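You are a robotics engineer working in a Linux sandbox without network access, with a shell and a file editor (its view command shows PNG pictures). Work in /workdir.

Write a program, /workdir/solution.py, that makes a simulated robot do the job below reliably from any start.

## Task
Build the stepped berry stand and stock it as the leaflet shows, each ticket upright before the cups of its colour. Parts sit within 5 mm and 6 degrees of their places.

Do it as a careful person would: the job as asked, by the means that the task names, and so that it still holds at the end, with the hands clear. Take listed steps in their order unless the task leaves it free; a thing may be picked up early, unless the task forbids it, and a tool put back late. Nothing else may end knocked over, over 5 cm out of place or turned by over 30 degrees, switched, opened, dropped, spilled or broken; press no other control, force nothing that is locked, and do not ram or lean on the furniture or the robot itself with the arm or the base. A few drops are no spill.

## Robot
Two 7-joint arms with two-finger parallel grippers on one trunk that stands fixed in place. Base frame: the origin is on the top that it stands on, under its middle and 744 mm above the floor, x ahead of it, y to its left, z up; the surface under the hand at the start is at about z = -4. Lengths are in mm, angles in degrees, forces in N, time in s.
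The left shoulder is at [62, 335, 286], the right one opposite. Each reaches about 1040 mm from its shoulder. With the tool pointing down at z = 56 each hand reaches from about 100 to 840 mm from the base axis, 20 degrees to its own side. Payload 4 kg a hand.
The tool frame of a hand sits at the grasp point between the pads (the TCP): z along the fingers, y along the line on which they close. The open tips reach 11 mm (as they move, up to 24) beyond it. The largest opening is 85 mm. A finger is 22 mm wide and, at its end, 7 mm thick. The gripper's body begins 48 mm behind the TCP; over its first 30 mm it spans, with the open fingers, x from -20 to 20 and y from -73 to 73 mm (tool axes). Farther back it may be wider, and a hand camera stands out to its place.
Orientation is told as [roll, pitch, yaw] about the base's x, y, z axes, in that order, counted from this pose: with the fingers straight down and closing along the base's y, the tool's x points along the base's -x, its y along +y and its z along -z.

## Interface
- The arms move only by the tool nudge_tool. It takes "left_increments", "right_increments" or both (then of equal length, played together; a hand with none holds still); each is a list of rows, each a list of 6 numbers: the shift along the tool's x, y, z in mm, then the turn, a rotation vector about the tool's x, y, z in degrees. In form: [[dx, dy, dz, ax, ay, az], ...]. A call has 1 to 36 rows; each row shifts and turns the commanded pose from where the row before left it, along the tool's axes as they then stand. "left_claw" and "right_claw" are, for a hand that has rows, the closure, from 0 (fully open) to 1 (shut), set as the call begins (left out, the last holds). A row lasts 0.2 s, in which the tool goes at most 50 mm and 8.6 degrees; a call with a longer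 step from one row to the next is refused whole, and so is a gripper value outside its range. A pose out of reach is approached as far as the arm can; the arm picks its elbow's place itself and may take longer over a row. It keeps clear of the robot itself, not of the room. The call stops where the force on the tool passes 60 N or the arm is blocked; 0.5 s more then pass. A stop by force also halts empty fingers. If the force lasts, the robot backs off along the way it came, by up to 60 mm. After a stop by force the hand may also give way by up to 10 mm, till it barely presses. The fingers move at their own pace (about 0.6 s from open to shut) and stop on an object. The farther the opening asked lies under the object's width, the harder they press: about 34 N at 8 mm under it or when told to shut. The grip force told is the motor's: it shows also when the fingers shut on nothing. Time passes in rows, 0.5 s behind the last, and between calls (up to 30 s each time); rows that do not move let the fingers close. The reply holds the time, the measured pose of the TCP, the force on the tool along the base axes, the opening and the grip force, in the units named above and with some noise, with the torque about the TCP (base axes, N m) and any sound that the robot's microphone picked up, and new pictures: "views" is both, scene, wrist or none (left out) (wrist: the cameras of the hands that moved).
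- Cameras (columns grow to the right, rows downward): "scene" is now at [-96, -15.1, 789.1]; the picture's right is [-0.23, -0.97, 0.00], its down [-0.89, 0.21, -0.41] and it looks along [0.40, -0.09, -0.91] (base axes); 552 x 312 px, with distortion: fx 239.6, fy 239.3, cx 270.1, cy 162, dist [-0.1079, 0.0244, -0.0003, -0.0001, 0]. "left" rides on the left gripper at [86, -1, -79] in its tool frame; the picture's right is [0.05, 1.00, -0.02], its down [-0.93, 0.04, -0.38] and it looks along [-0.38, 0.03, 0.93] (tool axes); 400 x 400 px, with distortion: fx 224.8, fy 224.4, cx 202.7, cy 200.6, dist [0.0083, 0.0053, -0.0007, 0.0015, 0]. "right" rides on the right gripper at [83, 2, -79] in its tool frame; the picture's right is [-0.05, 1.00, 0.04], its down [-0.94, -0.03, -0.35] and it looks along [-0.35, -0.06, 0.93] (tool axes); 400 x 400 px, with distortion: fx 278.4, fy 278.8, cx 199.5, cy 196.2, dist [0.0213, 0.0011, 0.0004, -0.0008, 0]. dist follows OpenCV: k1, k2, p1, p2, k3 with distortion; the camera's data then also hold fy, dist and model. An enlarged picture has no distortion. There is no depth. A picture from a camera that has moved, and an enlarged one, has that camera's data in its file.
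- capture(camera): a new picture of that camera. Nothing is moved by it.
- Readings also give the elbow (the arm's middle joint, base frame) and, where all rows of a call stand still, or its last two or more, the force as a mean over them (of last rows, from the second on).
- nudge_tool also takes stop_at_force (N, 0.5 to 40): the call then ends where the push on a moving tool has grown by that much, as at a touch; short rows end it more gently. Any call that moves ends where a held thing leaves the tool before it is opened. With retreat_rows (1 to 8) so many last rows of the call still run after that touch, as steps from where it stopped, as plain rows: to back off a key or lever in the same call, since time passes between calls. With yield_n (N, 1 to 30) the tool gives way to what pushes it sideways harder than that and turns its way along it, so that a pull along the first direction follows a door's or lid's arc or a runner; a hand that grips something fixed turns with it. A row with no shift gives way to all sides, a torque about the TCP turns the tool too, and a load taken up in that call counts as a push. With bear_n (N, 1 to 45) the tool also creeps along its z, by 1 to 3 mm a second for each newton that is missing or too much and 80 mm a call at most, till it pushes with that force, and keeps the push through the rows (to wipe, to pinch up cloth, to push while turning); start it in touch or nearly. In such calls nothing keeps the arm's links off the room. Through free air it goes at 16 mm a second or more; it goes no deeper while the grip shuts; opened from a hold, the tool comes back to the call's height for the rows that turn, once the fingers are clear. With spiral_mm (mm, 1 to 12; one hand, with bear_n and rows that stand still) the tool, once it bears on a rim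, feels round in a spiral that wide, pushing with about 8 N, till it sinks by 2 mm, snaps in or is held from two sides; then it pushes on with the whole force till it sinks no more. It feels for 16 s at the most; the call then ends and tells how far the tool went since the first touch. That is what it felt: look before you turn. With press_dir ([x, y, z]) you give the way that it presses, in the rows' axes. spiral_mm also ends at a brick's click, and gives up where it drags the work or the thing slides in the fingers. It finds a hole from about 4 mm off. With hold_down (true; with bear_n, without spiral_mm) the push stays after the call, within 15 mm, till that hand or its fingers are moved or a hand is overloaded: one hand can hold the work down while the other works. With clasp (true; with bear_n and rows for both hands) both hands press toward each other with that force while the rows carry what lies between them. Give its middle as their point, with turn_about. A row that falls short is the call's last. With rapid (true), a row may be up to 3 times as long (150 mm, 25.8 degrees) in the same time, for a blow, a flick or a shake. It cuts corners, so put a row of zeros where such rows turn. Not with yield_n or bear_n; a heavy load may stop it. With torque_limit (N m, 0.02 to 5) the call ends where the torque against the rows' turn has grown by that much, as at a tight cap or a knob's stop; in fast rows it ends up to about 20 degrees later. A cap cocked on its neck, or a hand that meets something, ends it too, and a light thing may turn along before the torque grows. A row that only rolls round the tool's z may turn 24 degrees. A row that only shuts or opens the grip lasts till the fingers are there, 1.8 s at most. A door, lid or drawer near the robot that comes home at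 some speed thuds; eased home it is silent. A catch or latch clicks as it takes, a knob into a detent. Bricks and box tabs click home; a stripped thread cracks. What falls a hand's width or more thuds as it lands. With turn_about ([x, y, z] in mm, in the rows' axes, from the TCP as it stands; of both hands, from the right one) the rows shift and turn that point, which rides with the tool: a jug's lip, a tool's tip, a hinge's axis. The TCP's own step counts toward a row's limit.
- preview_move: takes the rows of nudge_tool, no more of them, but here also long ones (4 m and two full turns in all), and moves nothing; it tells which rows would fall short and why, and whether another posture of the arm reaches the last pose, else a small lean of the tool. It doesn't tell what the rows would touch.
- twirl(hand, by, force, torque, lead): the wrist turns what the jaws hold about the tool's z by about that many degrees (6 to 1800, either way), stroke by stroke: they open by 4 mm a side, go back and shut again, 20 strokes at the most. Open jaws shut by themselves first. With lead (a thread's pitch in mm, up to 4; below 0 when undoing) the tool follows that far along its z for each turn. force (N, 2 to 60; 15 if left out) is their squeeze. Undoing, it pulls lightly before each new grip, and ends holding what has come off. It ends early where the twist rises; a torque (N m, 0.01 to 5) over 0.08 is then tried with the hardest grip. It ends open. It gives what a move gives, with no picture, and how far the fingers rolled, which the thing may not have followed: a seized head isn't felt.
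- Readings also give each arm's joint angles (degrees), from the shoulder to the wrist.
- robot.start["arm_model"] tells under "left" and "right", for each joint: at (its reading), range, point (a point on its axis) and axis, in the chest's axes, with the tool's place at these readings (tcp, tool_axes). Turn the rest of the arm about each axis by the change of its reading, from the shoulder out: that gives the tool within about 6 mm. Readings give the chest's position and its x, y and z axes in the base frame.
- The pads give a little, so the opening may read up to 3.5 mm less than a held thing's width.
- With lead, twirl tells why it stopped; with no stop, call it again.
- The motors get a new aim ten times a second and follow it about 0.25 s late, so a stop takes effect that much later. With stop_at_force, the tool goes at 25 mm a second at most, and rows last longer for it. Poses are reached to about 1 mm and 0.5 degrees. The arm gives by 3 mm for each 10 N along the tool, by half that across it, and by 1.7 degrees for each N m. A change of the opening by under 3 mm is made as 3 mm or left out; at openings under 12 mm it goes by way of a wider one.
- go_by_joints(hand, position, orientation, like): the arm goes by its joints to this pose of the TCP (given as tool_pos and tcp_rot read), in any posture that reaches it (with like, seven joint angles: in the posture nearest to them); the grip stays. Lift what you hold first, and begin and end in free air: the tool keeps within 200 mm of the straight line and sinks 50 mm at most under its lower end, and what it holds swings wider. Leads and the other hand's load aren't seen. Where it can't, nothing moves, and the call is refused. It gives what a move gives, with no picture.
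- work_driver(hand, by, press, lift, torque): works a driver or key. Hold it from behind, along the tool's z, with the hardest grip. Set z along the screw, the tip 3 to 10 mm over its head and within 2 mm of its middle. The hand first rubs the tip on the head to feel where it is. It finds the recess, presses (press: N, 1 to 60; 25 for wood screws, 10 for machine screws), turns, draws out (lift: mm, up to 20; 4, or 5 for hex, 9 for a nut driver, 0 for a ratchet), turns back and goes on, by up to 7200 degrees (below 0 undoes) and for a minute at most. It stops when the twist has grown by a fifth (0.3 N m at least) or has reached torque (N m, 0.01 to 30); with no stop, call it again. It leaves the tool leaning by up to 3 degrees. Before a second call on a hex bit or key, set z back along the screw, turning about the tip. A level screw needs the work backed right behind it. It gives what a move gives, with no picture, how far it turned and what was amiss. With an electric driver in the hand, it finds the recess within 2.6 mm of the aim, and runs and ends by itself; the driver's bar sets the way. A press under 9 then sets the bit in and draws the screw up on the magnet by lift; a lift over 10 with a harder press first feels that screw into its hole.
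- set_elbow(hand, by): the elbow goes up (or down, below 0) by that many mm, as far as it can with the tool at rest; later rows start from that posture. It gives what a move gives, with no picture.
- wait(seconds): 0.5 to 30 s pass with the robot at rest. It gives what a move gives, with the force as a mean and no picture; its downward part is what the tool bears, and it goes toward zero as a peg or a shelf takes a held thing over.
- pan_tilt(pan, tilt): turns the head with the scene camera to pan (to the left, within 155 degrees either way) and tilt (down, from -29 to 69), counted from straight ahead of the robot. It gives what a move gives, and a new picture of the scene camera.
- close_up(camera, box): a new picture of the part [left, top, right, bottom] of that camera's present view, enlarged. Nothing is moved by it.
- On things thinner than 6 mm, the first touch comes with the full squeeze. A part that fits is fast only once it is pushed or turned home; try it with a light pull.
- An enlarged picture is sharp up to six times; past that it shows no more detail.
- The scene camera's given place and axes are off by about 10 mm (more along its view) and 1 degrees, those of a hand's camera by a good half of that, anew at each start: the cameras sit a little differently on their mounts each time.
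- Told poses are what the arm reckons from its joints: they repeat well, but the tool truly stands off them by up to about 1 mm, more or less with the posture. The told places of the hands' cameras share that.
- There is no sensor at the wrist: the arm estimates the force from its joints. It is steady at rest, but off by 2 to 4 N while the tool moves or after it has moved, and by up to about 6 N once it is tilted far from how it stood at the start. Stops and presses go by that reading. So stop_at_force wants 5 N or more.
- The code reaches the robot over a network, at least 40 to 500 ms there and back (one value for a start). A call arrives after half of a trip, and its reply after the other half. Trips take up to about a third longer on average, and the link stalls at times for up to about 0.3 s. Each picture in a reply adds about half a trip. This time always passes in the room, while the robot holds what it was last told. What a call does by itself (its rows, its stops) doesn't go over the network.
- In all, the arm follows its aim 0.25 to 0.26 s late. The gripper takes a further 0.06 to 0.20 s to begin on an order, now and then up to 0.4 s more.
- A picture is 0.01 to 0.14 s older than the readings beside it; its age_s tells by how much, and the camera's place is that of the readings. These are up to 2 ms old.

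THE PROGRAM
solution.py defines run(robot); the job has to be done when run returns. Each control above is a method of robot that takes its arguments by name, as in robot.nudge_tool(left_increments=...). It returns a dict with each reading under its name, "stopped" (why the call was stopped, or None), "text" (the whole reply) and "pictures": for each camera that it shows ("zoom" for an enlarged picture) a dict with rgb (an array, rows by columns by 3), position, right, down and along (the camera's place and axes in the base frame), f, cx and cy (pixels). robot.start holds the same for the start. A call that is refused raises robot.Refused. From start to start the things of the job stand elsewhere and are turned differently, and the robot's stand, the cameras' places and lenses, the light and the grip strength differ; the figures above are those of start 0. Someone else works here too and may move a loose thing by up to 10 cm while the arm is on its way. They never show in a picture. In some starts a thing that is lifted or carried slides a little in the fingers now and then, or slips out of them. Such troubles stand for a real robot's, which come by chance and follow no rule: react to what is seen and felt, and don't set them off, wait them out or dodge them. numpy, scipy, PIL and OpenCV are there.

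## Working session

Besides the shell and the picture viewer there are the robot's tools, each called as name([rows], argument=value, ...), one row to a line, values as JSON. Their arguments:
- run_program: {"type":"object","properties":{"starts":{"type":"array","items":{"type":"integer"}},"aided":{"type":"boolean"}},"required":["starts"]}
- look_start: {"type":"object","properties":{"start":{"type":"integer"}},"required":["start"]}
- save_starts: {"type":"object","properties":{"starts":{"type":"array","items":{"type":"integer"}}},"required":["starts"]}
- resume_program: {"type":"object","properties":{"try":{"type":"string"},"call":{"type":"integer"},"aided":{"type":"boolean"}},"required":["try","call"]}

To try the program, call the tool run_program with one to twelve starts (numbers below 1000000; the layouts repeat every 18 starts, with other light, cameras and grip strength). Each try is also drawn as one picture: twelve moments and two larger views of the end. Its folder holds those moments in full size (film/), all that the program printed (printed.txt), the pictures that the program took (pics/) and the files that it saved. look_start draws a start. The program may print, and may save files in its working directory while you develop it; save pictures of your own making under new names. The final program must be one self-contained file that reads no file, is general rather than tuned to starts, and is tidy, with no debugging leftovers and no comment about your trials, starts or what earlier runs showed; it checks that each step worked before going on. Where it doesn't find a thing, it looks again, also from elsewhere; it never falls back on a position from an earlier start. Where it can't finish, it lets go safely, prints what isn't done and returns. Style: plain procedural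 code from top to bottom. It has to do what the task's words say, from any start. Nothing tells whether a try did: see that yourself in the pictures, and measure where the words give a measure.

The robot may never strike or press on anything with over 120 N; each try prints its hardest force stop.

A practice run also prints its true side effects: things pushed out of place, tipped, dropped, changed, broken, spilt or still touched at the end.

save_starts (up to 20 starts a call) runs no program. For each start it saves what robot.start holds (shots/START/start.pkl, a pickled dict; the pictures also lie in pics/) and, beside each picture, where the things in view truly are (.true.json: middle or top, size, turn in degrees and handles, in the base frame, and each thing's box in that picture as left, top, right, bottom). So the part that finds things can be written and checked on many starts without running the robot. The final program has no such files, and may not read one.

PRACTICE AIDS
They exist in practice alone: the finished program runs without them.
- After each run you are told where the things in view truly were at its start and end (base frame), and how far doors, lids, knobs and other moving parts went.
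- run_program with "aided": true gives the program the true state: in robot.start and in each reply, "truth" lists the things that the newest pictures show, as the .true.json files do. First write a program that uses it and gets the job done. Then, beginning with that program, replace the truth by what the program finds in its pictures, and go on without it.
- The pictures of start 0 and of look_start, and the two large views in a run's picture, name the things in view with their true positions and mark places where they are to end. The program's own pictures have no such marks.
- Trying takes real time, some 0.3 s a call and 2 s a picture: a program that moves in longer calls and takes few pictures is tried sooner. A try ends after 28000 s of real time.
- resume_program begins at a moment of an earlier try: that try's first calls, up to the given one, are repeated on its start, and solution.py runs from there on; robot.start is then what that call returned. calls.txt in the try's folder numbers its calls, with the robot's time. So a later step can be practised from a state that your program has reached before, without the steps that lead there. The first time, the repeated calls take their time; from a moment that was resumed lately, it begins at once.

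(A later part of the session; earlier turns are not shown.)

```bash
cd /workdir; cat src/25_clear.py src/30_see.py src/40_act.py
```

```text
# ---------------------------------------------------------------- clearance

def beads(blocks, size):
    """Balls (place, radius) that cover the surfaces of blocks."""
    found = []
    for b in blocks:
        half = b[12:15] + b[15]
        radius = min(half.min(), max(size, b[15]))
        inner = half - radius
        grid = np.stack(np.meshgrid(*[np.linspace(-h, h, int(np.ceil(2 * h / (1.3 * max(radius, size)))) + 1) for h in inner]),
                        -1).reshape(-1, 3)
        grid = grid[(np.abs(grid) >= inner - 1e-6).any(1)]
        found.append(np.c_[grid @ b[:9].reshape(3, 3) + b[9:12], np.full(len(grid), radius)])
    return np.vstack(found)


def clearance(points, radii, blocks):
    """Least distance of each row of balls from the blocks."""
    least = np.full(len(points), 200.0)
    if not len(points) or not len(blocks):
        return least
    middles = points.mean(1)
    spans = (length(points - middles[:, None]) + radii).max(1)
    rough = length(np.maximum(np.abs(within_blocks(middles, blocks)) - blocks[:, 12:15], 0)) - blocks[:, 15]
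    for b, near in zip(blocks, rough.T - spans < 60):
        if near.any():
            over = np.abs((points[near] - b[9:12]) @ b[:9].reshape(3, 3).T) - b[12:15]
            away = length(np.maximum(over, 0)) + np.minimum(over.max(-1), 0) - b[15] - radii
            least[near] = np.minimum(least[near], away.min(1))
    return least


def swollen(blocks, by):
    return blocks + np.r_[np.zeros(15), by]


def other_hand(hand):
    return HANDS[hand == "left"]


def part_blocks(w, skip):
    return np.vstack([np.empty((0, 16))] + [moved(t.blocks, t.pose, w.scale) for t in w.things
                                            if t.pose is not None and not any(t is other for other in skip)])


def surroundings(w, skip=()):
    return np.vstack([block([-400, -1500, -500], [1500, 1500, w.table]), *w.room.values(), part_blocks(w, skip)])


def own_column(w, hand):
    shoulder = w.arms[hand].shoulder
    return np.array([rod(shoulder * [1, 1, 0], shoulder, 54), rod(shoulder - 40 * Z, shoulder, 72)])


def hand_room(w, hand, tools, balls, skip=()):
    """Clearance of balls that ride on the tool, for each of its poses."""
    blocks = np.vstack([surroundings(w, skip), swollen(arm_blocks(w, other_hand(hand)), 30), own_column(w, hand),
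                        swollen(mast_blocks(), 6)])
    return clearance(apply(tools, balls[:, :3]), balls[:, 3], blocks)


def limb_room(w, hand, joints, skip=()):
    """Clearance of upper arm, forearm and wrist for each posture."""
    _, places, _ = chain(w.arms[hand], joints)
    points = np.concatenate([np.linspace(places[:, a], places[:, b], count, axis=1)[:, first:]
                             for a, b, count, first in ((1, 3, 10, 3), (3, 5, 8, 1), (5, 6, 5, 1))], 1)
    blocks = np.vstack([surroundings(w, skip), swollen(arm_blocks(w, other_hand(hand)), 20), swollen(mast_blocks(), 20)])
    return np.minimum(clearance(points, np.repeat([58, 52, 42], [7, 7, 4]), blocks),
                      clearance(points[:, 12:], 44, own_column(w, hand)))


# ---------------------------------------------------------------- fitting shapes to pictures

def lens(view, correction):
    """Matrix from the base frame to pixels; the correction is shift, turn and change of focal length in percent."""
    focal = view.focal * (1 + correction[6] / 100)
    inner = np.array([[focal, 0, view.middle[0], 0], [0, focal, view.middle[1], 0], [0, 0, 1, 0], [0, 0, 0, 1]])
    return inner @ inverse(view.pose @ twist(correction))


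def lens_of(w, view):
    return lens(view, w.correction[view.camera])


def eye_of(w, view):
    return (view.pose @ twist(w.correction[view.camera]))[:3, 3]


def project(matrix, points):
    seen = apply(matrix, points)
    return seen[..., :2] / np.maximum(seen[..., 2:], 1e-3) - 1e6 * (seen[..., 2:] < 10)


def on_level(w, view, pixels, level):
    """Where the rays through pixels meet a level plane."""
    pixels, eye = np.asarray(pixels, float), eye_of(w, view)
    rays = apply(inverse(lens_of(w, view)), np.concatenate([pixels, np.ones_like(pixels[..., :1])], -1)) - eye
    return eye + rays * (level - eye[2]) / np.minimum(rays[..., 2:], -1e-3)


def in_picture(view, pixels, border=3):
    return ((pixels > border) & (pixels < np.array(view.image.shape[1::-1]) - 1 - border)).all(-1)


def sample(image, pixels):
    flat = np.clip(pixels, -9, 9999).astype(np.float32).reshape(-1, 2)
    padded = np.resize(flat, (len(flat) // 1024 + 1, 1024, 2))
    values = cv2.remap(image, padded, None, cv2.INTER_LINEAR, borderMode=cv2.BORDER_REPLICATE)
    return values.reshape(-1, *image.shape[2:])[:len(flat)].reshape(*pixels.shape[:-1], *image.shape[2:])


def hidden(points, eye, blocks, margin):
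    """Which points have a block between them and the eye."""
    behind = np.zeros(len(points), bool)
    for first in range(0, len(points) * bool(len(blocks)), 2000):
        start = within_blocks(points[first:first + 2000], blocks)
        way = within_blocks(eye, blocks) - start + 1e-9
        half = blocks[:, 12:15] + blocks[:, 15:] + margin
        a, b = (-half - start) / way, (half - start) / way
        behind[first:first + 2000] = (np.maximum(np.minimum(a, b).max(-1), 0) < np.minimum(np.maximum(a, b).min(-1), 0.9)).any(-1)
    return behind


def visible_edges(w, view, thing, pose):
    """The thing's edge samples that the view should show: its outline, or that of its face where a thin part lies flat."""
    eye, placed = eye_of(w, view), sized(pose, w.scale)
    own_eye = apply(inverse(placed), eye)
    along, inner, outer = np.einsum("ni,nji->jn", unit(own_eye - thing.edges[:, :3]), thing.edges[:, 3:12].reshape(-1, 3, 3))
    outline = np.abs(thing.edges[:, 7]) > 0.99 if lies_flat(thing, pose) else outer <= 0
    edges = thing.edges[outline & (inner > 0) & (np.abs(along) < 0.96) & (thing.edges[:, 2] >= thing.sunk)]
    edges = edges[in_picture(view, project(lens_of(w, view) @ placed, edges[:, :3]))]
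    points = apply(placed, edges[:, :3])
    return edges[~(hidden(edges[:, :3], own_eye, thing.core, -0.15) | hidden(points, eye, view.robot, 1.5)
                   | hidden(points, eye, part_blocks(w, [thing]), -0.3))]


def edge_pixels(matrix, edges):
    """Pixels of edge samples and the directions from them into their faces."""
    pixels = project(matrix, edges[:, :3])
    along = unit(project(matrix, edges[:, :3] + 0.2 * edges[:, 3:6]) - pixels)
    return pixels, along[..., ::-1] * [1, -1]


def find_steps(view, pixels, inward, tints, reach):
    """Offset and strength of the colour step nearest to each expected edge point."""
    offsets = np.arange(-reach - 3, reach + 3.01, 0.5)
    sideways = inward[:, None, None, ::-1] * [1, -1] * np.array([-1.5, -0.5, 0.5, 1.5])[:, None]
    colours = sample(view.image, pixels[:, None, None] + inward[:, None, None] * offsets[:, None, None] + sideways).mean(2)
    slope = ndimage.gaussian_filter1d((colours * tints[:, None]).sum(-1), 1.8, axis=1, order=1) * 2
    slope /= colours.mean((1, 2))[:, None] + 15
    before, middle, after = slope[:, 4:-6], slope[:, 5:-5], slope[:, 6:-4]
    peaks = np.where((middle >= before) & (middle > after), np.maximum(middle, 0), 0)
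    best = np.arange(len(pixels)), np.argmax(peaks / (1 + (offsets[5:-5] / reach) ** 2), 1)
    fine = 0.25 * (after[best] - before[best]) / np.maximum(2 * middle[best] - before[best] - after[best], 1e-9)
    return offsets[5:-5][best[1]] + np.clip(fine, -0.25, 0.25), peaks[best]


def fit(sights, matrices, spread, reaches, guess=0.0):
    """Finds the unknowns that lay edge samples on the pictures' edges.

    sights pairs views with samples, matrices(unknowns) gives each pair's projection and spread says how far
    the unknowns may stray from zero. Returns them, their uncertainty and the share of samples found per pair.
    """
    spread = np.asarray(spread, float)
    values = guess + np.zeros(len(spread))
    for reach in reaches:
        found, weights = [], []
        for (view, edges), matrix in zip(sights, matrices(values)):
            pixels, inward = edge_pixels(matrix, edges)
            offset, strength = find_steps(view, pixels, inward, edges[:, 12:], reach)
            found.append((edges[:, :3], pixels + inward * offset[:, None], inward))
            weights.append(np.clip((strength - 0.008) / 0.05, 0, 1))
        weights = np.concatenate(weights)

        def misses(unknowns):
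            return np.concatenate([((project(matrix, points) - pixels) * inward).sum(1)
                                   for (points, pixels, inward), matrix in zip(found, matrices(unknowns))])

        miss = misses(values)
        rates = np.stack([misses(values + 0.001 * step) - miss for step in np.diag(spread)], 1) / 0.001
        for tolerance in reach * np.array([0.8, 0.5, 0.3, 0.25]):
            weighted = rates.T * (weights / (1 + (miss / tolerance) ** 2) ** 2 / (3 * tolerance) ** 2)
            doubt = np.linalg.inv(weighted @ rates + np.eye(len(spread)))
            step = -doubt @ (weighted @ miss + values / spread)
            values, miss = values + step * spread, miss + rates @ step
    good = np.split((np.abs(miss) < 1.2) & (weights > 0.1), np.cumsum([len(edges) for _, edges in sights])[:-1])
    return values, np.sqrt(np.diag(doubt)) * spread, np.array([hits.mean() for hits in good])


# ---------------------------------------------------------------- moving

def call(w, control, **arguments):
    try:
        reply = getattr(w.robot, control)(**arguments)
    except w.robot.Refused as refusal:
        raise Refusal(f"{control} was refused: {refusal}") from None
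    if "left_tool_pos" in reply:
        w.reading = reply
        for hand, thing in w.held.items():
            if thing:
                thing.pose = tool_of(w, hand) @ w.hold[hand]
    return reply


def tool_of(w, hand):
    roll, pitch, yaw = w.reading[hand + "_tcp_rot"]
    return shift(*w.reading[hand + "_tool_pos"]) @ turn(Z, yaw) @ turn(Y, pitch) @ turn(X, roll) @ DOWN


def joints_of(w, hand):
    return np.array(w.reading[hand + "_joint angles"])


def nudge(w, hand, rows, opening=None, **options):
    if opening is not None:
        options[hand + "_claw"] = float(np.clip(1 - opening / 85, 0, 1))
    return call(w, "nudge_tool", **{hand + "_increments": np.asarray(rows, float).tolist()}, **options)


def set_fingers(w, hand, opening):
    return nudge(w, hand, np.zeros((3, 6)), opening)[hand + "_width"]


def grip_force(w, hand):
    """The fingers' force; a small one is lost in the noise of a single reading."""
    forces = [w.reading[hand + "_grip_force"]]
    while len(forces) < (8 if max(forces) > 0.24 else 3) and forces[0] < 2.5:
        forces.append(call(w, "wait", seconds=0.5)[hand + "_grip_force"])
    return np.mean(forces)


def rows_between(start, goal, pace):
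    distance, angle = gap(start, goal)
    count = min(34, int(max(distance / pace, angle / min(8.0, pace))) + 1)
    poses = np.array([between(start, goal, i / count) for i in range(count + 1)])
    steps = inverse(poses[:-1]) @ poses[1:]
    return np.c_[steps[:, :3, 3], rotation_vector(steps)]


def glide(w, hand, goal, pace=25, opening=None):
    """Moves the tool along a straight line and lets it settle."""
    reply = nudge(w, hand, np.vstack([rows_between(tool_of(w, hand), goal, pace), np.zeros((1, 6))]), opening)
    distance, angle = gap(tool_of(w, hand), goal)
    if reply["stopped"] or distance > 8 or angle > 3:
        raise Trouble(reply["stopped"] or f"the {hand} hand fell short")


def feel(w, hand, goal, pace, force=8):
    """Moves the tool along a straight line until it touches something; tells whether it did."""
    rows = np.vstack([rows_between(tool_of(w, hand), goal, pace), np.zeros((1, 6))])
    return bool(nudge(w, hand, rows, stop_at_force=force)["stopped"])


def carried_balls(w, hand):
    blocks = hand_blocks(w.reading[hand + "_width"])
    if w.held[hand]:
        blocks = np.vstack([blocks, moved(w.held[hand].blocks, w.hold[hand], w.scale)])
    return beads(blocks, 14)


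def posture_room(w, hand, joints):
    """Clearance of the whole arm with its load; the limbs need more of it than the hand."""
    skip = [w.held[hand]]
    return np.minimum(hand_room(w, hand, chain(w.arms[hand], joints)[0], carried_balls(w, hand), skip),
                      limb_room(w, hand, joints, skip) - 5)


def route(w, hand, goal, detour):
    """Postures to pass on a clear way to the goal posture, or None; a detour goes in shorter legs."""
    arm, start = w.arms[hand], joints_of(w, hand)
    ends = np.array([start, goal])
    end_tools, end_room = chain(arm, ends)[0], np.minimum(posture_room(w, hand, ends), 25)
    nodes = [ends]
    for way in (np.array([Z, Z]), unit(Z - 2 * end_tools[:, :3, 2])):
        joints = ends
        for rise in (50, 100, 150, 200):
            tools = end_tools.copy()
            tools[:, :3, 3] += rise * way
            joints, reached = follow(arm, joints, tools)
            nodes.append(joints[reached])
    for share in (0, 0.33, 0.67, 1):
        first, *_, last = start + (goal - start) * share
        nodes += [[[first * keep, lean, 0, bend, 0, 180 - lean - bend, last]]
                  for keep in (1, 0.6) for lean, bend in ((-12, 115), (8, 100), (3, 86), (25, 70))]
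    nodes.append((start + goal) / 2 + w.random.normal(size=(40, 7)) * [30, 20, 30, 20, 20, 25, 40] + [0, -10, 0, -10, 0, 10, 0])
    for spread in (8, 16, 28) if detour else ():
        nodes.append(w.random.normal(start + (goal - start) * np.linspace(-2, 3, 70).clip(0, 1)[:, None], spread))
    nodes = np.vstack(nodes)
    nodes = nodes[(np.arange(len(nodes)) < 2) | (joint_room(arm, nodes) > 3) & (posture_room(w, hand, nodes) > end_room.min() - 2)]
    costs = np.abs(nodes[:, None] - nodes).max(-1) + 0.3 * length(nodes[:, None] - nodes) + 25
    if detour:
        costs *= w.random.uniform(1, 2, costs.shape) * costs / 100
        costs[0, 1] = costs[1, 0] = np.inf
    checked = set()
    for _ in range(900 if detour else 300):
        before = dijkstra(costs, indices=1, return_predecessors=True)[1]
        if before[0] < 0:
            break
        path = [0]
        while path[-1] != 1:
            path.append(before[path[-1]])
        legs = [leg for leg in zip(path, path[1:]) if leg not in checked]
        if not legs:
            return nodes[path[1:]]
        for a, b in legs:
            joints = np.linspace(nodes[a], nodes[b], int(length(nodes[a] - nodes[b]) / 3) + 8)
            tools = chain(arm, joints)[0]
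            away = length(tools[:, None, :3, 3] - end_tools[:, :3, 3])
            checked.add((a, b))
            if (posture_room(w, hand, joints) < np.minimum((end_room - 3 + away / 10).min(1), 22)).any():
                costs[a, b] = costs[b, a] = np.inf
    return None


def travel(w, hand, goal):
    """Takes the arm to a posture, by a detour if there is no plain way or the robot refuses it."""
    if np.abs(joints_of(w, hand) - goal).max() < 1.5:
        return
    for detour in (False, True, True, True):
        way = route(w, hand, goal, detour)
        if way is None:
            continue
        try:
            for joints in way:
                tool = chain(w.arms[hand], joints)[0][0]
                reply = call(w, "go_by_joints", hand=hand, position=tool[:3, 3].tolist(), like=joints.tolist(),
                             orientation=Rotation.from_matrix((tool @ DOWN)[:3, :3]).as_euler("xyz", degrees=True).tolist())
                if reply["stopped"] or gap(tool_of(w, hand), tool)[0] > 10:
                    raise Trouble(reply["stopped"] or f"the {hand} arm fell short")
        except Refusal:
            print("REFUSED", joints_of(w, hand), joints)  # DEV
            continue
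        call(w, "wait", seconds=0.5)
        return
    raise Trouble(f"there is no clear way for the {hand} arm")


def best_postures(w, hand, paths, skip=()):
    """For each row of tool poses, the best posture in which to begin it and its cost (infinite if there is none)."""
    arm, swivels = w.arms[hand], np.array([0, 14, -14, 28, -28, 44, -44, 60, -60, 80, -80])
    poses = np.repeat(paths, len(swivels), 0)
    first, usable = postures(arm, poses[:, 0], np.tile(swivels, len(paths)))
    cost = np.where(usable, np.tile((swivels / 60) ** 2, len(paths)) + (first[:, 0] / 115) ** 6, np.inf)
    joints, worst, reserve = first.copy(), np.zeros(len(first)), 2 * (w.held[hand] is None)
    for i in range(paths.shape[1]):
        alive = np.flatnonzero(np.isfinite(cost))
        if not len(alive):
            break
        joints[alive], reached = follow(arm, joints[alive], poses[alive, i])
        slack, room = joint_room(arm, joints[alive]), limb_room(w, hand, joints[alive], skip)
        cost[alive[~reached | (slack < 1 + reserve) | (room < 10 + reserve)]] = np.inf
        strain = (np.maximum(1 - slack / 16, 0) ** 2 + np.maximum(1 - room / 50, 0) ** 2
                  + 0.3 * np.maximum(1 - np.abs(joints[alive, 5]) / 20, 0) ** 2)
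        worst[alive] = np.maximum(worst[alive], 5 * strain)
    cost = (cost + worst).reshape(len(paths), -1)
    return first.reshape(len(paths), -1, 7)[np.arange(len(paths)), cost.argmin(1)], cost.min(1)


def visit(w, hand, tools, costs=0.0):
    """Takes the tool to whichever of the poses suits the arm best."""
    joints, strain = best_postures(w, hand, tools[:, None], [w.held[hand]])
    strain += costs + np.abs(joints - joints_of(w, hand)).max(1) / 200
    strain[hand_room(w, hand, tools, carried_balls(w, hand), [w.held[hand]]) < 22] = np.inf
    if not np.isfinite(strain.min()):
        raise Trouble(f"the {hand} hand cannot get there")
    travel(w, hand, joints[strain.argmin()])


def back_off(w, hand):
    """Raises the hand a little, as far as that goes."""
    tool = tool_of(w, hand)
    if tool[2, 3] < 200:
        nudge(w, hand, rows_between(tool, shift(z=LIFT) @ tool, 15))


# ---------------------------------------------------------------- taking pictures

def camera_pose(picture):
    pose = shift(*picture["position"])
    pose[:3, :3] = Rotation.from_matrix(np.c_[picture["right"], picture["down"], picture["along"]]).as_matrix()
    return pose


def snap(w, camera, box=None):
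    """An undistorted view, white balanced, with the robot's shape at that moment."""
    box = [int(value) for value in ([0, 0, *w.cameras[camera]["size"]] if box is None else box)]
    picture = call(w, "close_up", camera=camera, box=box)["pictures"]["zoom"]
    return SimpleNamespace(camera=camera, pose=camera_pose(picture), focal=picture["f"],
                           middle=np.array([picture["cx"], picture["cy"]]), maps={},
                           image=(picture["rgb"] * w.balance[camera]).astype(np.float32),
                           robot=np.vstack([arm_blocks(w, "left"), arm_blocks(w, "right"), mast_blocks()[:-1]]))


def snap_at(w, camera, points):
    """An enlarged view that frames the points as far as the camera sees them."""
    data = w.cameras[camera]
    pose = w.head if camera == "scene" else tool_of(w, camera) @ w.mount[camera]
    seen = apply(inverse(pose @ twist(w.correction[camera])), points)
    flat = np.clip(seen[:, :2] / np.maximum(seen[:, 2:], 1), -1.5, 1.5)
    radius = (flat ** 2).sum(1, keepdims=True)
    size, (first, second) = data["size"], data.get("dist", (0, 0))[:2]
    pixels = np.clip(flat * (1 + first * radius + second * radius ** 2) * data["f"] + [data["cx"], data["cy"]], 0, size)
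    span = size * np.clip((np.ptp(pixels, axis=0) / size).max(), 0.22, 1)
    corner = np.clip((pixels.min(0) + pixels.max(0) - span) / 2, 0, size - span)
    return snap(w, camera, np.r_[corner, corner + span])


def turn_head(w, pan, tilt):
    w.head = camera_pose(call(w, "pan_tilt", pan=float(pan), tilt=float(tilt))["pictures"]["scene"])


def stitched(tiles):
    """One view from enlarged views that were taken from the same place."""
    focal = tiles[0].focal
    middle = np.max([tile.middle * focal / tile.focal for tile in tiles], 0)
    size = middle + np.max([(tile.image.shape[1::-1] - tile.middle) * focal / tile.focal for tile in tiles], 0)
    total = 0
    for tile in tiles:
        zoom = focal / tile.focal
        weight = np.outer(*[np.hanning(count) for count in tile.image.shape[:2]])[..., None] ** 2 + 1e-6
        total += cv2.warpAffine((np.dstack([tile.image, np.ones_like(weight)]) * weight).astype(np.float32),
                                np.c_[zoom * np.eye(2), middle - zoom * tile.middle], tuple(size.astype(int)))
    return varied(tiles[0], middle=middle, image=total[..., :3] / np.maximum(total[..., 3:], 1e-12))


def panorama(w):
    size = w.cameras["scene"]["size"]
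    corners = [np.array([x, y]) for y in (0, 0.32, 0.64) for x in (0, 0.32, 0.64)]
    return stitched([snap(w, "scene", np.r_[corner * size, (corner + 0.36) * size]) for corner in corners])
```

```bash
cd /workdir; cat src/70_plan.py src/78_recover.py src/80_world.py
```

```text
# ---------------------------------------------------------------- planning a transfer

def new_grip(point, width, depth, facing, lean, cost):
    """A way to hold a thing: the pads close on the point, and their tips reach the depth beyond it.

    Unleaned, the hand comes down the z of the facing pose and closes along its y.
    """
    pose = shift(*point) @ facing @ turn(Y, lean) @ DOWN @ shift(z=depth - tip_reach(width))
    return SimpleNamespace(pose=pose, width=width, lean=lean, release=min(width + SLACK, 85), cost=cost + (lean / 16) ** 2)


def low_grip(point, width, above, facing, lean, cost):
    """A grip on a flat thing in which the tips stay just above the point on its underside."""
    return new_grip(point + (above + 11 * abs(np.sin(np.radians(lean)))) * facing[:3, 2], width, 0, facing, lean, cost)


def grips(w, thing):
    """The ways to hold the thing, cheapest first; the dearest ones serve when it has fallen over."""
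    s, plain, leans = w.scale, np.eye(4), np.array([0, 12, -12, 24, -24, 36, -36, 48, -48])
    spins = turn(Z, [0, 180])
    if thing.kind == "cup":
        # Leaning finger tips slip over a cup's rim, where level ones may catch.
        found = [new_grip(s * (CUP.rim - 1) * Z, 2 * s * CUP.rim_radius, depth, plain, side * lean, 8 - depth / 2 + 8 * (lean < 20))
                 for depth in (16, 12) for lean in (14, 24, 32, 40, 48, 58, 68, 82, 100, 118) for side in (1, -1)]
    elif thing.kind == "side":
        found = [new_grip(s * np.array([6, 0, z]), s * SIDE.thickness, 14, spin, lean, (z - 50) / 20 + 3 * i)
                 for z in (50, 56) for i, spin in enumerate(spins) for lean in leans]
        found += [low_grip(s * np.array([x, face * SIDE.thickness / 2, top / 2]), s * top, 1.5, turn(X, 90 * face) @ spin, lean, cost)
                  for x, top, cost in ((-12, SIDE.low + SIDE.rise, 10), (-40, SIDE.low, 14))
                  for face in (-1, 1) for spin in spins for lean in leans]
    elif thing.kind == "tread":
        found = [low_grip(x * X, s * TREAD.width, 2.5, plain, lean, abs(x) / 10 + abs(lean) / 12)
                 for x in (0, 25, -25, 50, -50, 75, -75, 100, -100) for lean in leans]
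        found += [low_grip(s * np.array([x, 0, TREAD.height]), s * TREAD.width, 1.5, turn(X, 180), lean, 10 + abs(x) / 10)
                  for x in (0, 60) for lean in (0, 25, 45)]
        found += [new_grip(s * np.array([x, 14, TREAD.height / 2]), s * TREAD.height, 14, turn(X, -90) @ spin, lean, 10)
                  for x in (-37, 37) for spin in spins for lean in (0, 25, 45)]
    else:
        # A ticket is held by its faces, near the end that is farther from the camera, so that the knuckles pass between the cups.
        found = [new_grip([x * s, 0, s * TICKET.height - 5], s * TICKET.thickness, 7, plain, lean, abs(x - 17) / 10)
                 for x in (17, 22, 8, -17) for lean in leans]
        flat, underside = turn(X, -90), -s * TICKET.thickness / 2
        found += [low_grip(np.array([0, underside, 27 * s]), s * TICKET.length, 0.7, flat @ turn(Z, -90) @ spin, lean, 30)
                  for spin in spins for lean in [*leans, 60]]
        found += [low_grip(np.array([0, underside, s * TICKET.height / 2]), s * TICKET.height, 0.7, flat @ spin, 0, 32)
                  for spin in spins]
    body, fitting = moved(thing.blocks, plain, s), []
    for grip in found:
        balls = beads(hand_blocks(grip.width)[:5], 8)
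        if clearance(apply(grip.pose, balls[:, :3])[None], balls[:, 3], body)[0] > 3:
            fitting += [varied(grip, hand=hand, opening=min(grip.width + spare, 85), cost=grip.cost + 5 * i)
                        for i, spare in enumerate(SPARES) for hand in HANDS]
    return sorted(fitting, key=lambda grip: grip.cost)


def best_approach(w, hand, thing, tools, opening, picking):
    """Cost, tool pose and first posture of the best of several ways to pick or place the thing, the other arm being parked."""
    w = varied(w, reading={**w.reading, other_hand(hand) + "_joint angles": PARKED})
    balls, lowered = beads(hand_blocks(opening), 6), varied(w, table=w.table - 12)
    back, up = tools @ shift(z=-HOVER if picking else -60), shift(z=LIFT) @ tools
    above = apply(tools, balls[:, :3])[..., 2] - balls[:, 3] - w.table
    # Only the finger tips may come close to the table, and a plan leaves room for a load that sits a little askew.
    room = (above[:, balls[:, 2] < -20].min(1) - 6 * (w.held[hand] is None)) * (above.min(1) > 0) * (tools[:, 2, 2] < 0)
    for poses in (tools, tools @ shift(z=-15), tools @ shift(z=-35), tools @ shift(z=-60), back, shift(z=LIFT / 2) @ tools, up):
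        alive = room > 1
        if alive.any():
            room[alive] = np.minimum(room[alive], hand_room(lowered, hand, poses[alive], balls, [thing]))
    alive = room > 1
    if not alive.any():
        return np.inf, None, None
    paths = np.stack([back, (back + tools) / 2, tools, (tools + up) / 2, up], 1)[alive]
    joints, cost = best_postures(w, hand, paths if picking else paths[:, ::-1], [thing])
    cost += 6 * np.maximum(1 - room[alive] / 12, 0) ** 2 + (joints[:, 6] / 200) ** 2
    cost += 15 * np.abs(tools[alive, 2, 1]) * (thing.kind == "cup")
    for across in thing.snags if picking else ():  # lines along which the fingers have failed to grip it
        cost += 6 * (tools[alive, :3, 1] @ across) ** 8
    return cost.min(), tools[alive][cost.argmin()], joints[cost.argmin()]


def best_pick(w, thing, grip):
    return best_approach(w, grip.hand, thing, thing.pose @ likenesses(thing) @ grip.pose, grip.opening, True)


def best_place(w, thing, grip, targets):
    return best_approach(w, grip.hand, thing, targets @ grip.pose, grip.release, False)


def plan_transfer(w, things, options, targets):
    """The thing and the grip with which one of the targets is reached most easily, or None."""
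    best = None
    for grip in options:
        for thing in things:
            limit = best.cost if best else np.inf
            cost = grip.cost + thing.misses[grip.hand] * w.random.uniform(1, 4)
            cost += 0.5 * (np.abs(joints_of(w, other_hand(grip.hand)) - PARKED).max() > 10)
            if cost < limit:
                effort, tool, joints = best_pick(w, thing, grip)
                cost += effort
            if cost < limit:
                effort, end, _ = best_place(w, thing, grip, targets)
                cost += effort
            if cost < limit:
                best = SimpleNamespace(thing=thing, hand=grip.hand, grip=grip, cost=cost, tool=tool, joints=joints,
                                       target=end @ inverse(grip.pose))
    return best


def on_table(w, thing):
    """Blocks for all that stands on the table beside the thing."""
    return np.vstack([surroundings(w, [thing])[1:], mast_blocks(), own_column(w, "left"), own_column(w, "right")])


def free_rests(w, thing, turned):
    """Poses in which the thing, so turned, can rest on a free part of the table: the best few for each direction."""
    places = grid([120, -480], [600, 481], 30, w.table)
    blocks, balls = on_table(w, thing), beads(moved(thing.blocks, resting(w, thing, turned), w.scale), 20)
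    rests = [np.empty((0, 4, 4))]
    for yaw in turn(Z, np.arange(0, 360, 30)):
        poses = np.array([shift(*place) for place in places]) @ yaw
        room = clearance(apply(poses, balls[:, :3]), balls[:, 3], blocks)
        best = np.argsort(length(places - 340 * X) / 15 - np.minimum(room, 55) + w.random.uniform(0, 8, len(room)))[:4]
        rests.append(poses[best[room[best] > 18]] @ resting(w, thing, turned))
    return np.concatenate(rests)


def free_slots(w, thing):
    """Poses in which the thing, if it is a ticket, can stand in the rack."""
    tickets = [other for other in w.things if other.kind == thing.kind == "ticket"]
    taken = [other.pose for other in tickets if other is not thing and other.pose is not None]
    return np.reshape([other.rack @ likenesses(thing) for other in tickets
                       if other.rack is not None and all(gap(other.rack, pose)[0] > 45 for pose in taken)], (-1, 4, 4))


def rest_choices(w, thing):
    """Groups of poses in which the thing can be put down, the safest first: in a rack, upright, on end, as it lies."""
    if thing.kind == "ticket":
        yield free_slots(w, thing)
        yield np.reshape([side.rack @ shift(x) @ turn(X, lean) @ likenesses(thing) for side in w.things for x in (-60, 0, 60)
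                          for lean in (-12, 12) if side.kind == "side" and side.rack is not None], (-1, 4, 4))
    for angle in {"side": (0, 90), "tread": (0, 90, -90)}.get(thing.kind, [0]):
        yield free_rests(w, thing, turn(Y, angle))
    if thing.kind == "cup":
        yield np.concatenate([free_rests(w, thing, turn(Y, side * LYING["cup"][1])) for side in (-1, 1)])
    else:
        lying = np.concatenate([turn(X, tilt) @ likenesses(thing) for tilt in LYING[thing.kind]])
        yield free_rests(w, thing, lying[np.argmax(lying[:, 2, :3] @ thing.pose[2, :3])])


def seating(options):
    """The grips that serve at the stand, where a steep one would put the camera behind a tread."""
    return [grip for grip in options if abs(grip.lean) <= 60]


def plan_relay(w, thing, options, goals, choices):
    """A transfer of the thing to a rest from which it can be taken to a goal or at least to a safer rest; or None."""
    without = varied(w, things=[other for other in w.things if other is not thing])
    first = [grip for grip in options if best_pick(w, thing, grip)[0] < np.inf]
    final = [grip for grip in seating(options) if best_place(w, thing, grip, goals)[0] < np.inf]
    stages = [(final, goals)]
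    for rests in choices if first and final else ():
        untried = rests
        for _ in range(8):
            plan = len(untried) and plan_transfer(w, [thing], first, untried)
            if not plan:
                break
            if any(plan_transfer(without, [varied(thing, pose=plan.target)], *stage) for stage in stages):
                return plan
            untried = untried[[max(gap(rest, plan.target)) > 20 for rest in untried]]
        if len(untried) and tilt_of(thing.pose) > 20:
            stages.append(([grip for grip in options if best_place(w, thing, grip, untried[:12])[0] < np.inf], untried))
    return None


def plan_fetch(w, things, options, goals):
    """A transfer of one of the things to a goal or to a rest on its way; a fallen cup or ticket is best stood up first."""
    plan = None
    for thing in things:
        if thing.colour and tilt_of(thing.pose) > 10:
            plan = plan or plan_relay(w, thing, options, goals, [next(rest_choices(w, thing))])
    plan = plan or plan_transfer(w, things, seating(options), goals)
    for thing in things:
        plan = plan or plan_relay(w, thing, options, goals, rest_choices(w, thing))
    return plan


def pushing_tools(w, thing, way, fingers):
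    """Poses of all sorts in which the finger tips stand just behind the thing, seen along the way."""
    points, middle = apply(sized(thing.pose, w.scale), thing.edges[:, :3]), middle_of(w, thing, thing.pose)
    back, side, low = np.abs(apply(inverse(way), points - middle).min(0))
    tools = np.array([twist([0, 0, 0, *w.random.uniform(-28, 28, 2), 0]) @ spin @ DOWN @ shift(z=-tip_reach(0))
                      for spin in turn(Z, np.arange(360))])
    tools[:, 2, 3] -= (apply(tools, fingers[:, :3])[..., 2] - fingers[:, 3]).min(1)
    tools[:, :3, 3] += middle + apply(way, w.random.uniform([-back - 18, -side / 2, 1 - low], [-back, side / 2, low / 2 - 1.5], (360, 3)))
    return tools[clearance(apply(tools, fingers[:, :3]), fingers[:, 3], moved(thing.blocks, thing.pose, w.scale)) > 2]


def plan_shove(w, thing):
    """A stroke with which the shut fingers push a hemmed-in thing toward the open, or None."""
    body, fingers, blocks = beads(moved(thing.blocks, thing.pose, w.scale), 8), beads(hand_blocks(0), 6), on_table(w, thing)
    distances, best = np.arange(0, 121, 10), None
    for way in turn(Z, np.arange(0, 360, 15)):
        places = body[:, :3] + distances[:, None, None] * way[:3, 0]
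        room = clearance(places, body[:, 3], blocks)
        costs = distances / 18 + length(places.mean(1) - 340 * X) / 12 - np.minimum(room, 60) / 3 + w.random.uniform(0, 3)
        costs[(np.cumsum(room < min(room[0], 1) - 2.5) > 0) | (distances < 20)] = np.inf
        if not costs.min() < (best.cost if best else np.inf):
            continue
        stroke, tools = (distances[costs.argmin()] + 10) * way[:3, 0], pushing_tools(w, thing, way, fingers)
        for share in np.linspace(0, 1, 6):
            tools = tools[clearance(apply(tools, fingers[:, :3]) + share * stroke, fingers[:, 3], blocks) > 1]
        for hand in HANDS if len(tools) else ():
            cost, tool, joints = best_approach(w, hand, thing, tools, 0, True)
            if tool is not None:
                cost += costs.min() + best_approach(w, hand, thing, shift(*stroke) @ tool[None], 0, True)[0]
            if cost < (best.cost if best else np.inf):
                best = SimpleNamespace(thing=thing, hand=hand, cost=cost, tool=tool, joints=joints, stroke=stroke)
    return best


# ---------------------------------------------------------------- after a mishap

def clear_hand(w, hand):
    """Raises the hand and parks it, unless it still holds something."""
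    try:
        back_off(w, hand)
        if w.held[hand]:
            check_hold(w, hand)
    except Trouble as trouble:
        print(f"On raising the {hand} hand: {trouble}.")
    if not w.held[hand]:
        travel(w, hand, PARKED)
        set_fingers(w, hand, 85)


def clear_hands(w):
    for hand in HANDS:
        clear_hand(w, hand)


def find_stand(w):
    for hand in HANDS:
        travel(w, hand, ALOFT if w.held[hand] else PARKED)
    stand = whole_stand(w)
    if not find_upright(varied(w, things=loose(w)), panorama(w), stand, (stand.pose[:3, 3], 130)):
        raise Trouble("the stand was not found again")
    set_base(w, w.plinth, stand.pose)
    w.stand_lost = False


def sightings(w, near):
    """Views in which to seek a lost thing, each with the part of the table to search: near the point, then everywhere."""
    near = np.r_[near[:2], w.table]
    yield snap_at(w, "scene", near + circle(0, 0, 0, 190)), (near, 170)
    for view in close_views(w, near, 400, [(None, 10)]):
        yield view, (near, 200)
    whole = panorama(w)
    yield whole, None
    for point in patrol(w, whole, near):
        for view in close_views(w, point, 460, [(None, 0)]):
            yield view, None


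def examine(w, thing, pose):
    """Looks from close by and from several sides at what seems to be the lost thing; tells whether it is."""
    thing.pose, middle = pose, middle_of(w, thing, pose)
    views = close_views(w, middle, 250 if thing.colour else 340, ALL_ROUND)
    thing.pose, thing.sunk = None, 0
    if not views:
        return False
    pose, trust = match_fallen(w, views, thing, (middle, 80))
    if thing.rack is not None and length(thing.rack[:3, 3] - middle) < 100:
        racked = best_match(w, views, varied(thing, sunk=RACK.depth), [thing.rack], [5, 2, 0.5, 2, 0.1, 1])
        if racked[1] > max(trust - 0.03, FOUND[thing.kind]):
            (pose, trust), thing.sunk = racked, RACK.depth
    print("  EXAMINE", thing.name, pose is not None and (middle_of(w, thing, pose), round(tilt_of(pose))), round(trust, 2))  # DEV
    if trust > FOUND[thing.kind]:
        thing.pose = lettering_up(w, views[0], thing, pose) if thing.kind == "ticket" and tilt_of(pose) > 20 else pose
    return thing.pose is not None


def find_lost(w, thing):
    """Looks for a thing until it is found or the whole table has been seen."""
    for view, around in sightings(w, 300 * X if thing.last_seen is None else thing.last_seen):
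        if thing.sunk:
            if find_upright(w, view, thing, around) and examine(w, thing, thing.pose):
                return
        else:
            pose, trust = match_fallen(w, [view], thing, around)
            print("  SEEK", thing.name, view.camera, pose is not None and (middle_of(w, thing, pose), round(tilt_of(pose))), round(trust, 2))  # DEV
            if trust > 0.8 * FOUND[thing.kind] and examine(w, thing, pose):
                return


def recover(w, name):
    """Finds again what has gone astray; a part that turns out to sit in an open seat stays there."""
    for thing in loose(w):
        if thing.pose is None and (thing.last_seen is not None or thing.name == name) and not any(w.held.values()):
            find_lost(w, thing)
            if thing.pose is None:
                thing.last_seen, thing.sunk = None, 0
                continue
            for wanted, seat in open_steps(w):
                if wanted == thing.name and max(misfit(thing, thing.pose, w.plinth.pose @ seat)) < 4:
                    thing.seat = seat


def inspect_stand(w):
    """Looks from several sides whether the parts that bear nothing still sit where they belong."""
    views = close_views(w, apply(w.plinth.pose, 60 * Z), 360, [(-70, -10), (0, 20), (70, -10)])
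    for view in views:
        check_base(w, view, w.plinth)
    parts = seated(w)
    for thing in parts:
        if thing.colour or not any(other.kind == {"side": "tread", "tread": "cup"}[thing.kind] for other in parts):
            if not check_seat(w, views, thing):
                print(f"The {thing.name} has left its seat.")
    clear_hands(w)


# ---------------------------------------------------------------- the job

def new_world(robot):
    start = robot.start
    w = SimpleNamespace(robot=robot, reading=start, arms={hand: read_arm(start, hand) for hand in HANDS},
                        head=camera_pose(start["pictures"]["scene"]), balance=dict.fromkeys(CAMERAS, np.ones(3)),
                        held=dict.fromkeys(HANDS), hold={}, grasp={}, strength=0.0, stand_lost=False,
                        squeeze=CUP_SQUEEZE.first, random=np.random.default_rng(0))
    w.cameras = {camera: {**picture, "rgb": None, "size": np.array(picture["rgb"].shape[1::-1])}
                 for camera, picture in start["pictures"].items()}
    w.mount = {hand: inverse(tool_of(w, hand)) @ camera_pose(start["pictures"][hand]) for hand in HANDS}
    return w


def open_steps(w):
    """Names and seats of the parts that the stand still lacks, in the leaflet's order."""
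    p = PLINTH
    rows = [(p.groove_y + (i - 1) * SIDE.run, p.groove_floor + SIDE.low + i * SIDE.rise) for i in range(3)]
    steps = [("side", (i * p.groove_x, p.groove_y, p.groove_floor), 90) for i in (-1, 1)]
    steps += [("tread", (0, y, z), 0) for y, z in rows]
    steps += [(f"{colour} cup", (i * TREAD.pitch, y, z + TREAD.pocket_floor), 0)
              for i, colour in enumerate(w.columns, -1) for y, z in rows]
    steps += [(f"{colour} ticket", (i * p.pitch, p.rail_y, p.slot_floor), 0) for i, colour in enumerate(w.columns, -1)]
    steps = [(name, shift(*w.scale * np.array(place)) @ turn(Z, yaw)) for name, place, yaw in steps]
    return [(name, seat) for name, seat in steps if not any(gap(seat, thing.seat)[0] < 1 for thing in seated(w))]


def do_step(w, name, seat):
    hand = next((hand for hand in HANDS if w.held[hand]), None) or fetch(w, name, seat)
    thing = w.held[hand]
    thing.seat = insert(w, hand, w.plinth, seat)
    view = snap(w, hand)
    check_base(w, view, w.plinth)
    if not check_seat(w, [view], thing):
        raise Trouble(f"the {thing.name} is not in its seat")


def regroup(w, failures):
    """Frees the hands after a mishap, and looks the stand over when mishaps keep coming."""
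    clear_hands(w)
    if w.stand_lost:
        find_stand(w)
    for hand in HANDS:
        if w.held[hand] and failures > 1:
            set_aside(w, hand)
    if failures % 3 == 0 and seated(w):
        inspect_stand(w)


def build(w):
    """Works through the steps, trying each again after a mishap; tells whether the stand passed the last look."""
    failures, most_seated = 0, 0
    while failures < 14:
        checkpoint(w)  # DEV
        try:
            if failures:
                regroup(w, failures)
            if open_steps(w):
                recover(w, open_steps(w)[0][0])
            if open_steps(w):
                do_step(w, *open_steps(w)[0])
            if len(seated(w)) > most_seated:
                failures, most_seated = 0, len(seated(w))
            if not open_steps(w):
                inspect_stand(w)
                if not open_steps(w):
                    return True
                failures += 1
        except Trouble as trouble:
            print(f"TROUBLE: {trouble}.")
            failures += 1
    return False


def give_up(w):
    """Puts down what the hands hold, if need be on whatever is below, and takes the hands away."""
    for hand in HANDS:
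        for way in (set_aside, lower_here, clear_hand):
            try:
                if w.held[hand] or way is clear_hand:
                    way(w, hand)
            except Trouble as trouble:
                print(f"On freeing the {hand} hand: {trouble}.")


def run(robot):
    w = new_world(robot)
    if not survey(w):
        give_up(w)
        print("Not done: nothing has been built, because the table could not be surveyed.")
    elif build(w):
        print("The stand is built and stocked.")
    else:
        give_up(w)
        print("Not done:", ", ".join(name for name, _ in open_steps(w)) or "the last look at the stand")
```

```bash
cd /workdir; cat src/75_move_parts.py
```

```text
# ---------------------------------------------------------------- picking and placing

def take_hold(w, hand, thing, grip):
    w.held[hand], w.hold[hand] = thing, inverse(tool_of(w, hand)) @ thing.pose
    w.grasp[hand] = SimpleNamespace(release=grip.release, hold=w.hold[hand], origin=thing.pose, slid=False,
                                    edge_on=thing.kind in THIN and grip.width < 20, evidence=0.05, false_alarms=0)


def let_go(w, hand):
    """Opens the fingers a little, draws them back and opens them fully."""
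    set_fingers(w, hand, w.grasp[hand].release)
    w.held[hand] = None
    glide(w, hand, tool_of(w, hand) @ shift(z=-60), 12)
    set_fingers(w, hand, 85)


def raise_load(w, hand, goal, pace, rest=1):
    nudge(w, hand, np.vstack([rows_between(tool_of(w, hand), goal, pace), np.zeros((rest, 6))]))
    check_hold(w, hand)
    if gap(tool_of(w, hand), goal)[0] > 3:
        glide(w, hand, goal, pace)


def close_in(w, hand, thing, on_thing):
    """Takes the tool by sight and feel to a pose that is given in the thing's frame."""
    check_loose(w, snap(w, hand), thing)
    if feel(w, hand, thing.pose @ on_thing, 5):
        raise Trouble(f"the fingers met something beside the {thing.name}")


def last_look(w, hand, thing):
    """Updates the place of the thing between the fingers; returns the view."""
    view = snap(w, hand)
    pose, support = refine(w, [view], thing, thing.pose, [1.5, 1.5, 0.3, 0.1, 0.1, 1], [4, 3, 2, 2])
    if support > TRUST[thing.kind]:
        thing.pose = pose
    return view


def slide_on(w, hand, cup, on_cup, opening):
    """Narrows the fingers first and then pushes them down over a cup's lid, step by step, until they are there or catch.

    Fingers that are held up short of the opening asked bite hard, so they are set anew until their play is on the narrow side.
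    """
    for spare in np.arange(0.45, -0.8, -0.03):
        set_fingers(w, hand, 0)
        if set_fingers(w, hand, opening + spare) < opening + 0.05:
            break
    play = w.reading[hand + "_width"] - opening - spare  # DEV
    up = Z if tilt_of(cup.pose) < 45 else unit(cup.pose[2, :3] - on_cup[:3, 1] * (cup.pose @ on_cup)[2, 1])
    for height in (38, 30):
        close_in(w, hand, cup, shift(*height * up) @ on_cup)
    tool, up, unloaded, margin = tool_of(w, hand), cup.pose[:3, :3] @ up, np.array(w.reading[hand + "_wrist_force"]), 6.0
    trace = []  # DEV
    for _ in range(36):
        rows = rows_between(tool, shift(*-up * np.clip(0.5 + margin / 4, 0.5, 1.8)) @ tool, 1.1)
        push = (nudge(w, hand, rows)[hand + "_wrist_force"] - unloaded) @ up
        trace.append("%.0f/%.1f/%.1f" % (push, w.reading[hand + "_width"] - opening - spare, w.reading[hand + "_grip_force"]))  # DEV
        margin = min(6 + 1.2 * w.reading[hand + "_grip_force"], 10.5) - push
        if margin < 0 or (tool_of(w, hand) - cup.pose @ on_cup)[:3, 3] @ up < 3:
            break
    print("  trace", round(spare, 2), round(play, 2), *trace)  # DEV


def lifts_cup(w, hand, cup, grip, least):
    """Tells whether the cup comes along, held with the least force or more, when the fingers are raised a little."""
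    view, tool, rim = last_look(w, hand, cup), tool_of(w, hand), CUP.rim * w.scale * Z
    cup.pose = shift(*-tool[:3, 1] * apply(inverse(tool) @ cup.pose, rim)[1]) @ cup.pose
    take_hold(w, hand, cup, grip)
    grasp = w.grasp[hand]
    grasp.imprint = imprint(w, view, cup)
    raise_load(w, hand, shift(z=6) @ tool, 6, 5)
    if length(apply(w.hold[hand], rim) - apply(grasp.hold, rim)) < 2 and grip_force(w, hand) >= least:
        return True
    glide(w, hand, tool, 3)
    w.held[hand], cup.pose = None, grasp.origin
    return False


def grip_cup(w, hand, cup, grip, on_cup):
    """Grips a cup as lightly as will hold it and tells whether it is held; the stiffer it feels, the less the next is squeezed."""
    for _ in range(2):
        slide_on(w, hand, cup, on_cup, grip.width - w.squeeze)
        passed, force = gap(tool_of(w, hand), cup.pose @ on_cup)[0] < 8.5, grip_force(w, hand)
        print("  slid", round(gap(tool_of(w, hand), cup.pose @ on_cup)[0], 1), end="")  # DEV
        print("  wedge", round(w.squeeze, 1), round(grip.width - w.reading[hand + "_width"], 1), round(force, 1), not passed)  # DEV
        held = passed and feels_load(w, hand) and lifts_cup(w, hand, cup, grip, 1.3 - 0.25 * len(cup.snags))
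        change = np.clip((7.2 - force - 1.2 * w.squeeze) / 3.5, *(-0.8, 0.4) if held else (0.4, 0.7) if passed else (-0.8, -0.4))
        w.squeeze = np.clip(w.squeeze + change, CUP_SQUEEZE.least, CUP_SQUEEZE.most + 0.2 * min(len(cup.snags), 4))
        if held:
            return True
        if not passed:
            nudge(w, hand, rows_between(tool_of(w, hand), shift(z=4) @ tool_of(w, hand), 2))
        set_fingers(w, hand, grip.opening)
        glide(w, hand, cup.pose @ on_cup @ shift(z=-60), 10)
    cup.snags.append(tool_of(w, hand)[:3, 1])
    return False


def pinch(w, hand, opening):
    """Closes the fingers bit by bit until they press lightly; they take no short steps, so each starts from wider apart."""
    for opening in opening - 0.12 * np.arange(30):
        set_fingers(w, hand, opening + 3.6)
        set_fingers(w, hand, opening)
        if grip_force(w, hand) > 1.5:
            break


def grip_board(w, hand, thing, grip, on_thing):
    """Grips firmly, but a ticket only lightly where it is taken edge to edge; tells whether the fingers hold it."""
    for short in (28, 0):
        close_in(w, hand, thing, on_thing @ shift(z=-short))
    last_look(w, hand, thing)
    if thing.kind == "ticket" and grip.width > 20:
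        set_fingers(w, hand, grip.width + 4)
        feel(w, hand, shift(z=-4) @ tool_of(w, hand), 1)
        pinch(w, hand, grip.width + 0.8)
    else:
        set_fingers(w, hand, grip.width - np.interp(w.strength, STRENGTHS, SQUEEZE))
    print("  grip", round(w.reading[hand + "_width"] - grip.width, 1), w.reading[hand + "_grip_force"])  # DEV
    if w.reading[hand + "_width"] < grip.width + 2.5 and feels_load(w, hand):
        take_hold(w, hand, thing, grip)
    return w.held[hand] is thing


def pick(w, plan):
    thing, hand = plan.thing, plan.hand
    print(thing.name, hand, "cost", round(plan.cost, 1), "lean", round(180 - tilt_of(plan.tool)), thing.pose[:3, 3])  # DEV
    on_thing = inverse(thing.pose) @ plan.tool
    thing.misses[hand] += 1
    travel(w, other_hand(hand), PARKED)
    travel(w, hand, plan.joints)
    view = snap(w, hand)
    check_loose(w, view, thing)
    check_neighbours(w, view, thing, thing.pose[:3, 3])
    try:
        glide(w, hand, thing.pose @ on_thing @ shift(z=-60), 10, plan.grip.opening)
        if not (grip_cup if thing.kind == "cup" else grip_board)(w, hand, thing, plan.grip, on_thing):
            raise Trouble(f"the fingers did not get hold of the {thing.name}")
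    except Trouble:
        if not w.held[hand]:
            set_fingers(w, hand, plan.grip.opening)
            glide(w, hand, plan.tool @ shift(z=-HOVER), 12)
        raise
    origin = w.grasp[hand].origin
    if thing.sunk and gap(thing.rack, origin)[0] < 8:
        thing.rack = shift(*origin[:2, 3], thing.rack[2, 3]) @ turn(Z, yaw_of(origin))
    thing.sunk = 0
    raise_load(w, hand, shift(z=LIFT) @ origin @ inverse(w.grasp[hand].hold), 8)


def carry_over(w, hand, targets):
    """Takes the held thing above the handiest of the targets; returns that target and the view from there."""
    thing, grasp = w.held[hand], w.grasp[hand]
    for _ in range(4):
        if grasp.slid:
            measure_slide(w, hand)
        cost, tool, joints = best_approach(w, hand, thing, targets @ inverse(w.hold[hand]), grasp.release, False)
        if cost == np.inf:
            raise Trouble(f"the {thing.name} cannot be set down as it is held")
        target = tool @ w.hold[hand]
        travel(w, hand, joints)
        view = check_hold(w, hand)
        if not grasp.slid and max(gap(tool @ w.hold[hand], target)) < 8:
            break
    return target, view


def goals_of(thing, seated_pose):
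    """The poses in which the thing may be let go into its seat."""
    return seated_pose @ shift(z=LET_GO[thing.kind]) @ likenesses(thing)


def insert(w, hand, base, seat):
    """Sets the held thing into a seat of the base; returns the seat turned the way in which the thing went in."""
    thing, grasp = w.held[hand], w.grasp[hand]
    entry, free = ENTRY[thing.kind] * w.scale, LET_GO[thing.kind]
    for attempt, (x, y) in enumerate(PROBES):
        grasp.slid |= attempt == 2 and grasp.edge_on
        if attempt == 0 or grasp.slid:
            target, view = carry_over(w, hand, goals_of(thing, base.pose @ seat))
            seat = inverse(base.pose) @ target @ shift(z=-free)
            if base is w.plinth:
                watch_stand(w, view)
        glide(w, hand, base.pose @ seat @ shift(x, y, entry + 10) @ inverse(w.hold[hand]), 8)
        check_base(w, check_hold(w, hand), base)
        if grasp.slid and attempt % 3 < 2:
            continue
        tool = base.pose @ seat @ shift(x, y) @ inverse(w.hold[hand])
        for height in (6, 3):
            glide(w, hand, shift(z=entry + height) @ tool, 4)
        feel(w, hand, shift(z=free - 1) @ tool, 2.5)
        thing.sunk = RACK.depth * (base is not w.plinth)
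        check_hold(w, hand)
        distance, angle = misfit(thing, thing.pose, base.pose @ seat @ shift(z=free))
        print("  in", d6(base.pose @ seat, thing.pose))  # DEV
        if distance < 0.42 * (entry - free) and angle < (5 if thing.colour else 2.5):
            let_go(w, hand)
            thing.pose = base.pose @ seat
            return seat
        thing.sunk = 0
        glide(w, hand, shift(z=8) @ tool_of(w, hand), 4)
    raise Trouble(f"the {thing.name} did not go into its seat")


def put_down(w, hand, rests):
    """Sets the held thing down in one of the poses."""
    thing = w.held[hand]
    rest, view = carry_over(w, hand, rests)
    check_neighbours(w, view, thing, rest[:3, 3])
    if any(gap(rest, slot)[0] < 1 for slot in free_slots(w, thing)):
        insert(w, hand, new_thing("slot", rest), np.eye(4))
        return
    glide(w, hand, shift(z=30) @ rest @ inverse(w.hold[hand]), 8)
    check_hold(w, hand)
    glide(w, hand, shift(z=20) @ rest @ inverse(w.hold[hand]), 6)
    feel(w, hand, shift(z=-1.5) @ rest @ inverse(w.hold[hand]), 2.5)
    let_go(w, hand)
    thing.pose = rest
    if thing.kind == "ticket" and 5 < tilt_of(rest) < 20:
        thing.sunk = RACK.depth
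        check_lean(w, thing)


def shove(w, plan):
    travel(w, other_hand(plan.hand), PARKED)
    travel(w, plan.hand, plan.joints)
    check_loose(w, snap(w, plan.hand), plan.thing)
    glide(w, plan.hand, plan.tool @ shift(z=-60), 10, 0)
    if not feel(w, plan.hand, plan.tool, 4):
        feel(w, plan.hand, shift(*plan.stroke) @ plan.tool, 4)
    lose(w, plan.thing)


def fetch(w, name, seat):
    """Picks up a thing of that name so that it can be set into the seat, by way of a rest if need be; returns the hand."""
    choice = [thing for thing in loose(w) if thing.name == name and thing.pose is not None]
    if not choice:
        raise Trouble(f"no {name} was found")
    goals, options = goals_of(choice[0], w.plinth.pose @ seat), grips(w, choice[0])
    strays = [thing for thing in choice if thing.last_seen is not None]
    for _ in range(6):
        plan = plan_fetch(w, strays, options, goals) or plan_fetch(w, choice, options, goals)
        if not plan:
            break
        try:
            pick(w, plan)
        except Trouble:
            doubt(w, plan.thing)
            raise
        if gap(plan.target, goals[0])[0] < 1:
            return plan.hand
        put_down(w, plan.hand, plan.target @ likenesses(plan.thing))
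    for thing in choice if not plan else ():
        plan = not thing.sunk and plan_shove(w, thing)
        if plan:
            shove(w, plan)
            raise Trouble(f"the {name} had to be pushed into the open")
    for thing in strays:
        lose(w, thing)
    raise Trouble(f"no {name} can be taken to its seat")


def set_aside(w, hand):
    """Puts the held thing in a safe place, or else lets it go just above where it was."""
    thing, grasp = w.held[hand], w.grasp[hand]
    back_off(w, hand)
    for rests in rest_choices(w, thing):
        if len(rests) and best_approach(w, hand, thing, rests @ inverse(w.hold[hand]), grasp.release, False)[0] < np.inf:
            put_down(w, hand, rests)
            return
    put_down(w, hand, shift(z=6) @ grasp.origin[None])
    lose(w, thing)


def lower_here(w, hand):
    thing = w.held[hand]
    feel(w, hand, shift(z=w.table - heights(w, thing, thing.pose)[0]) @ tool_of(w, hand), 5)
    let_go(w, hand)
```

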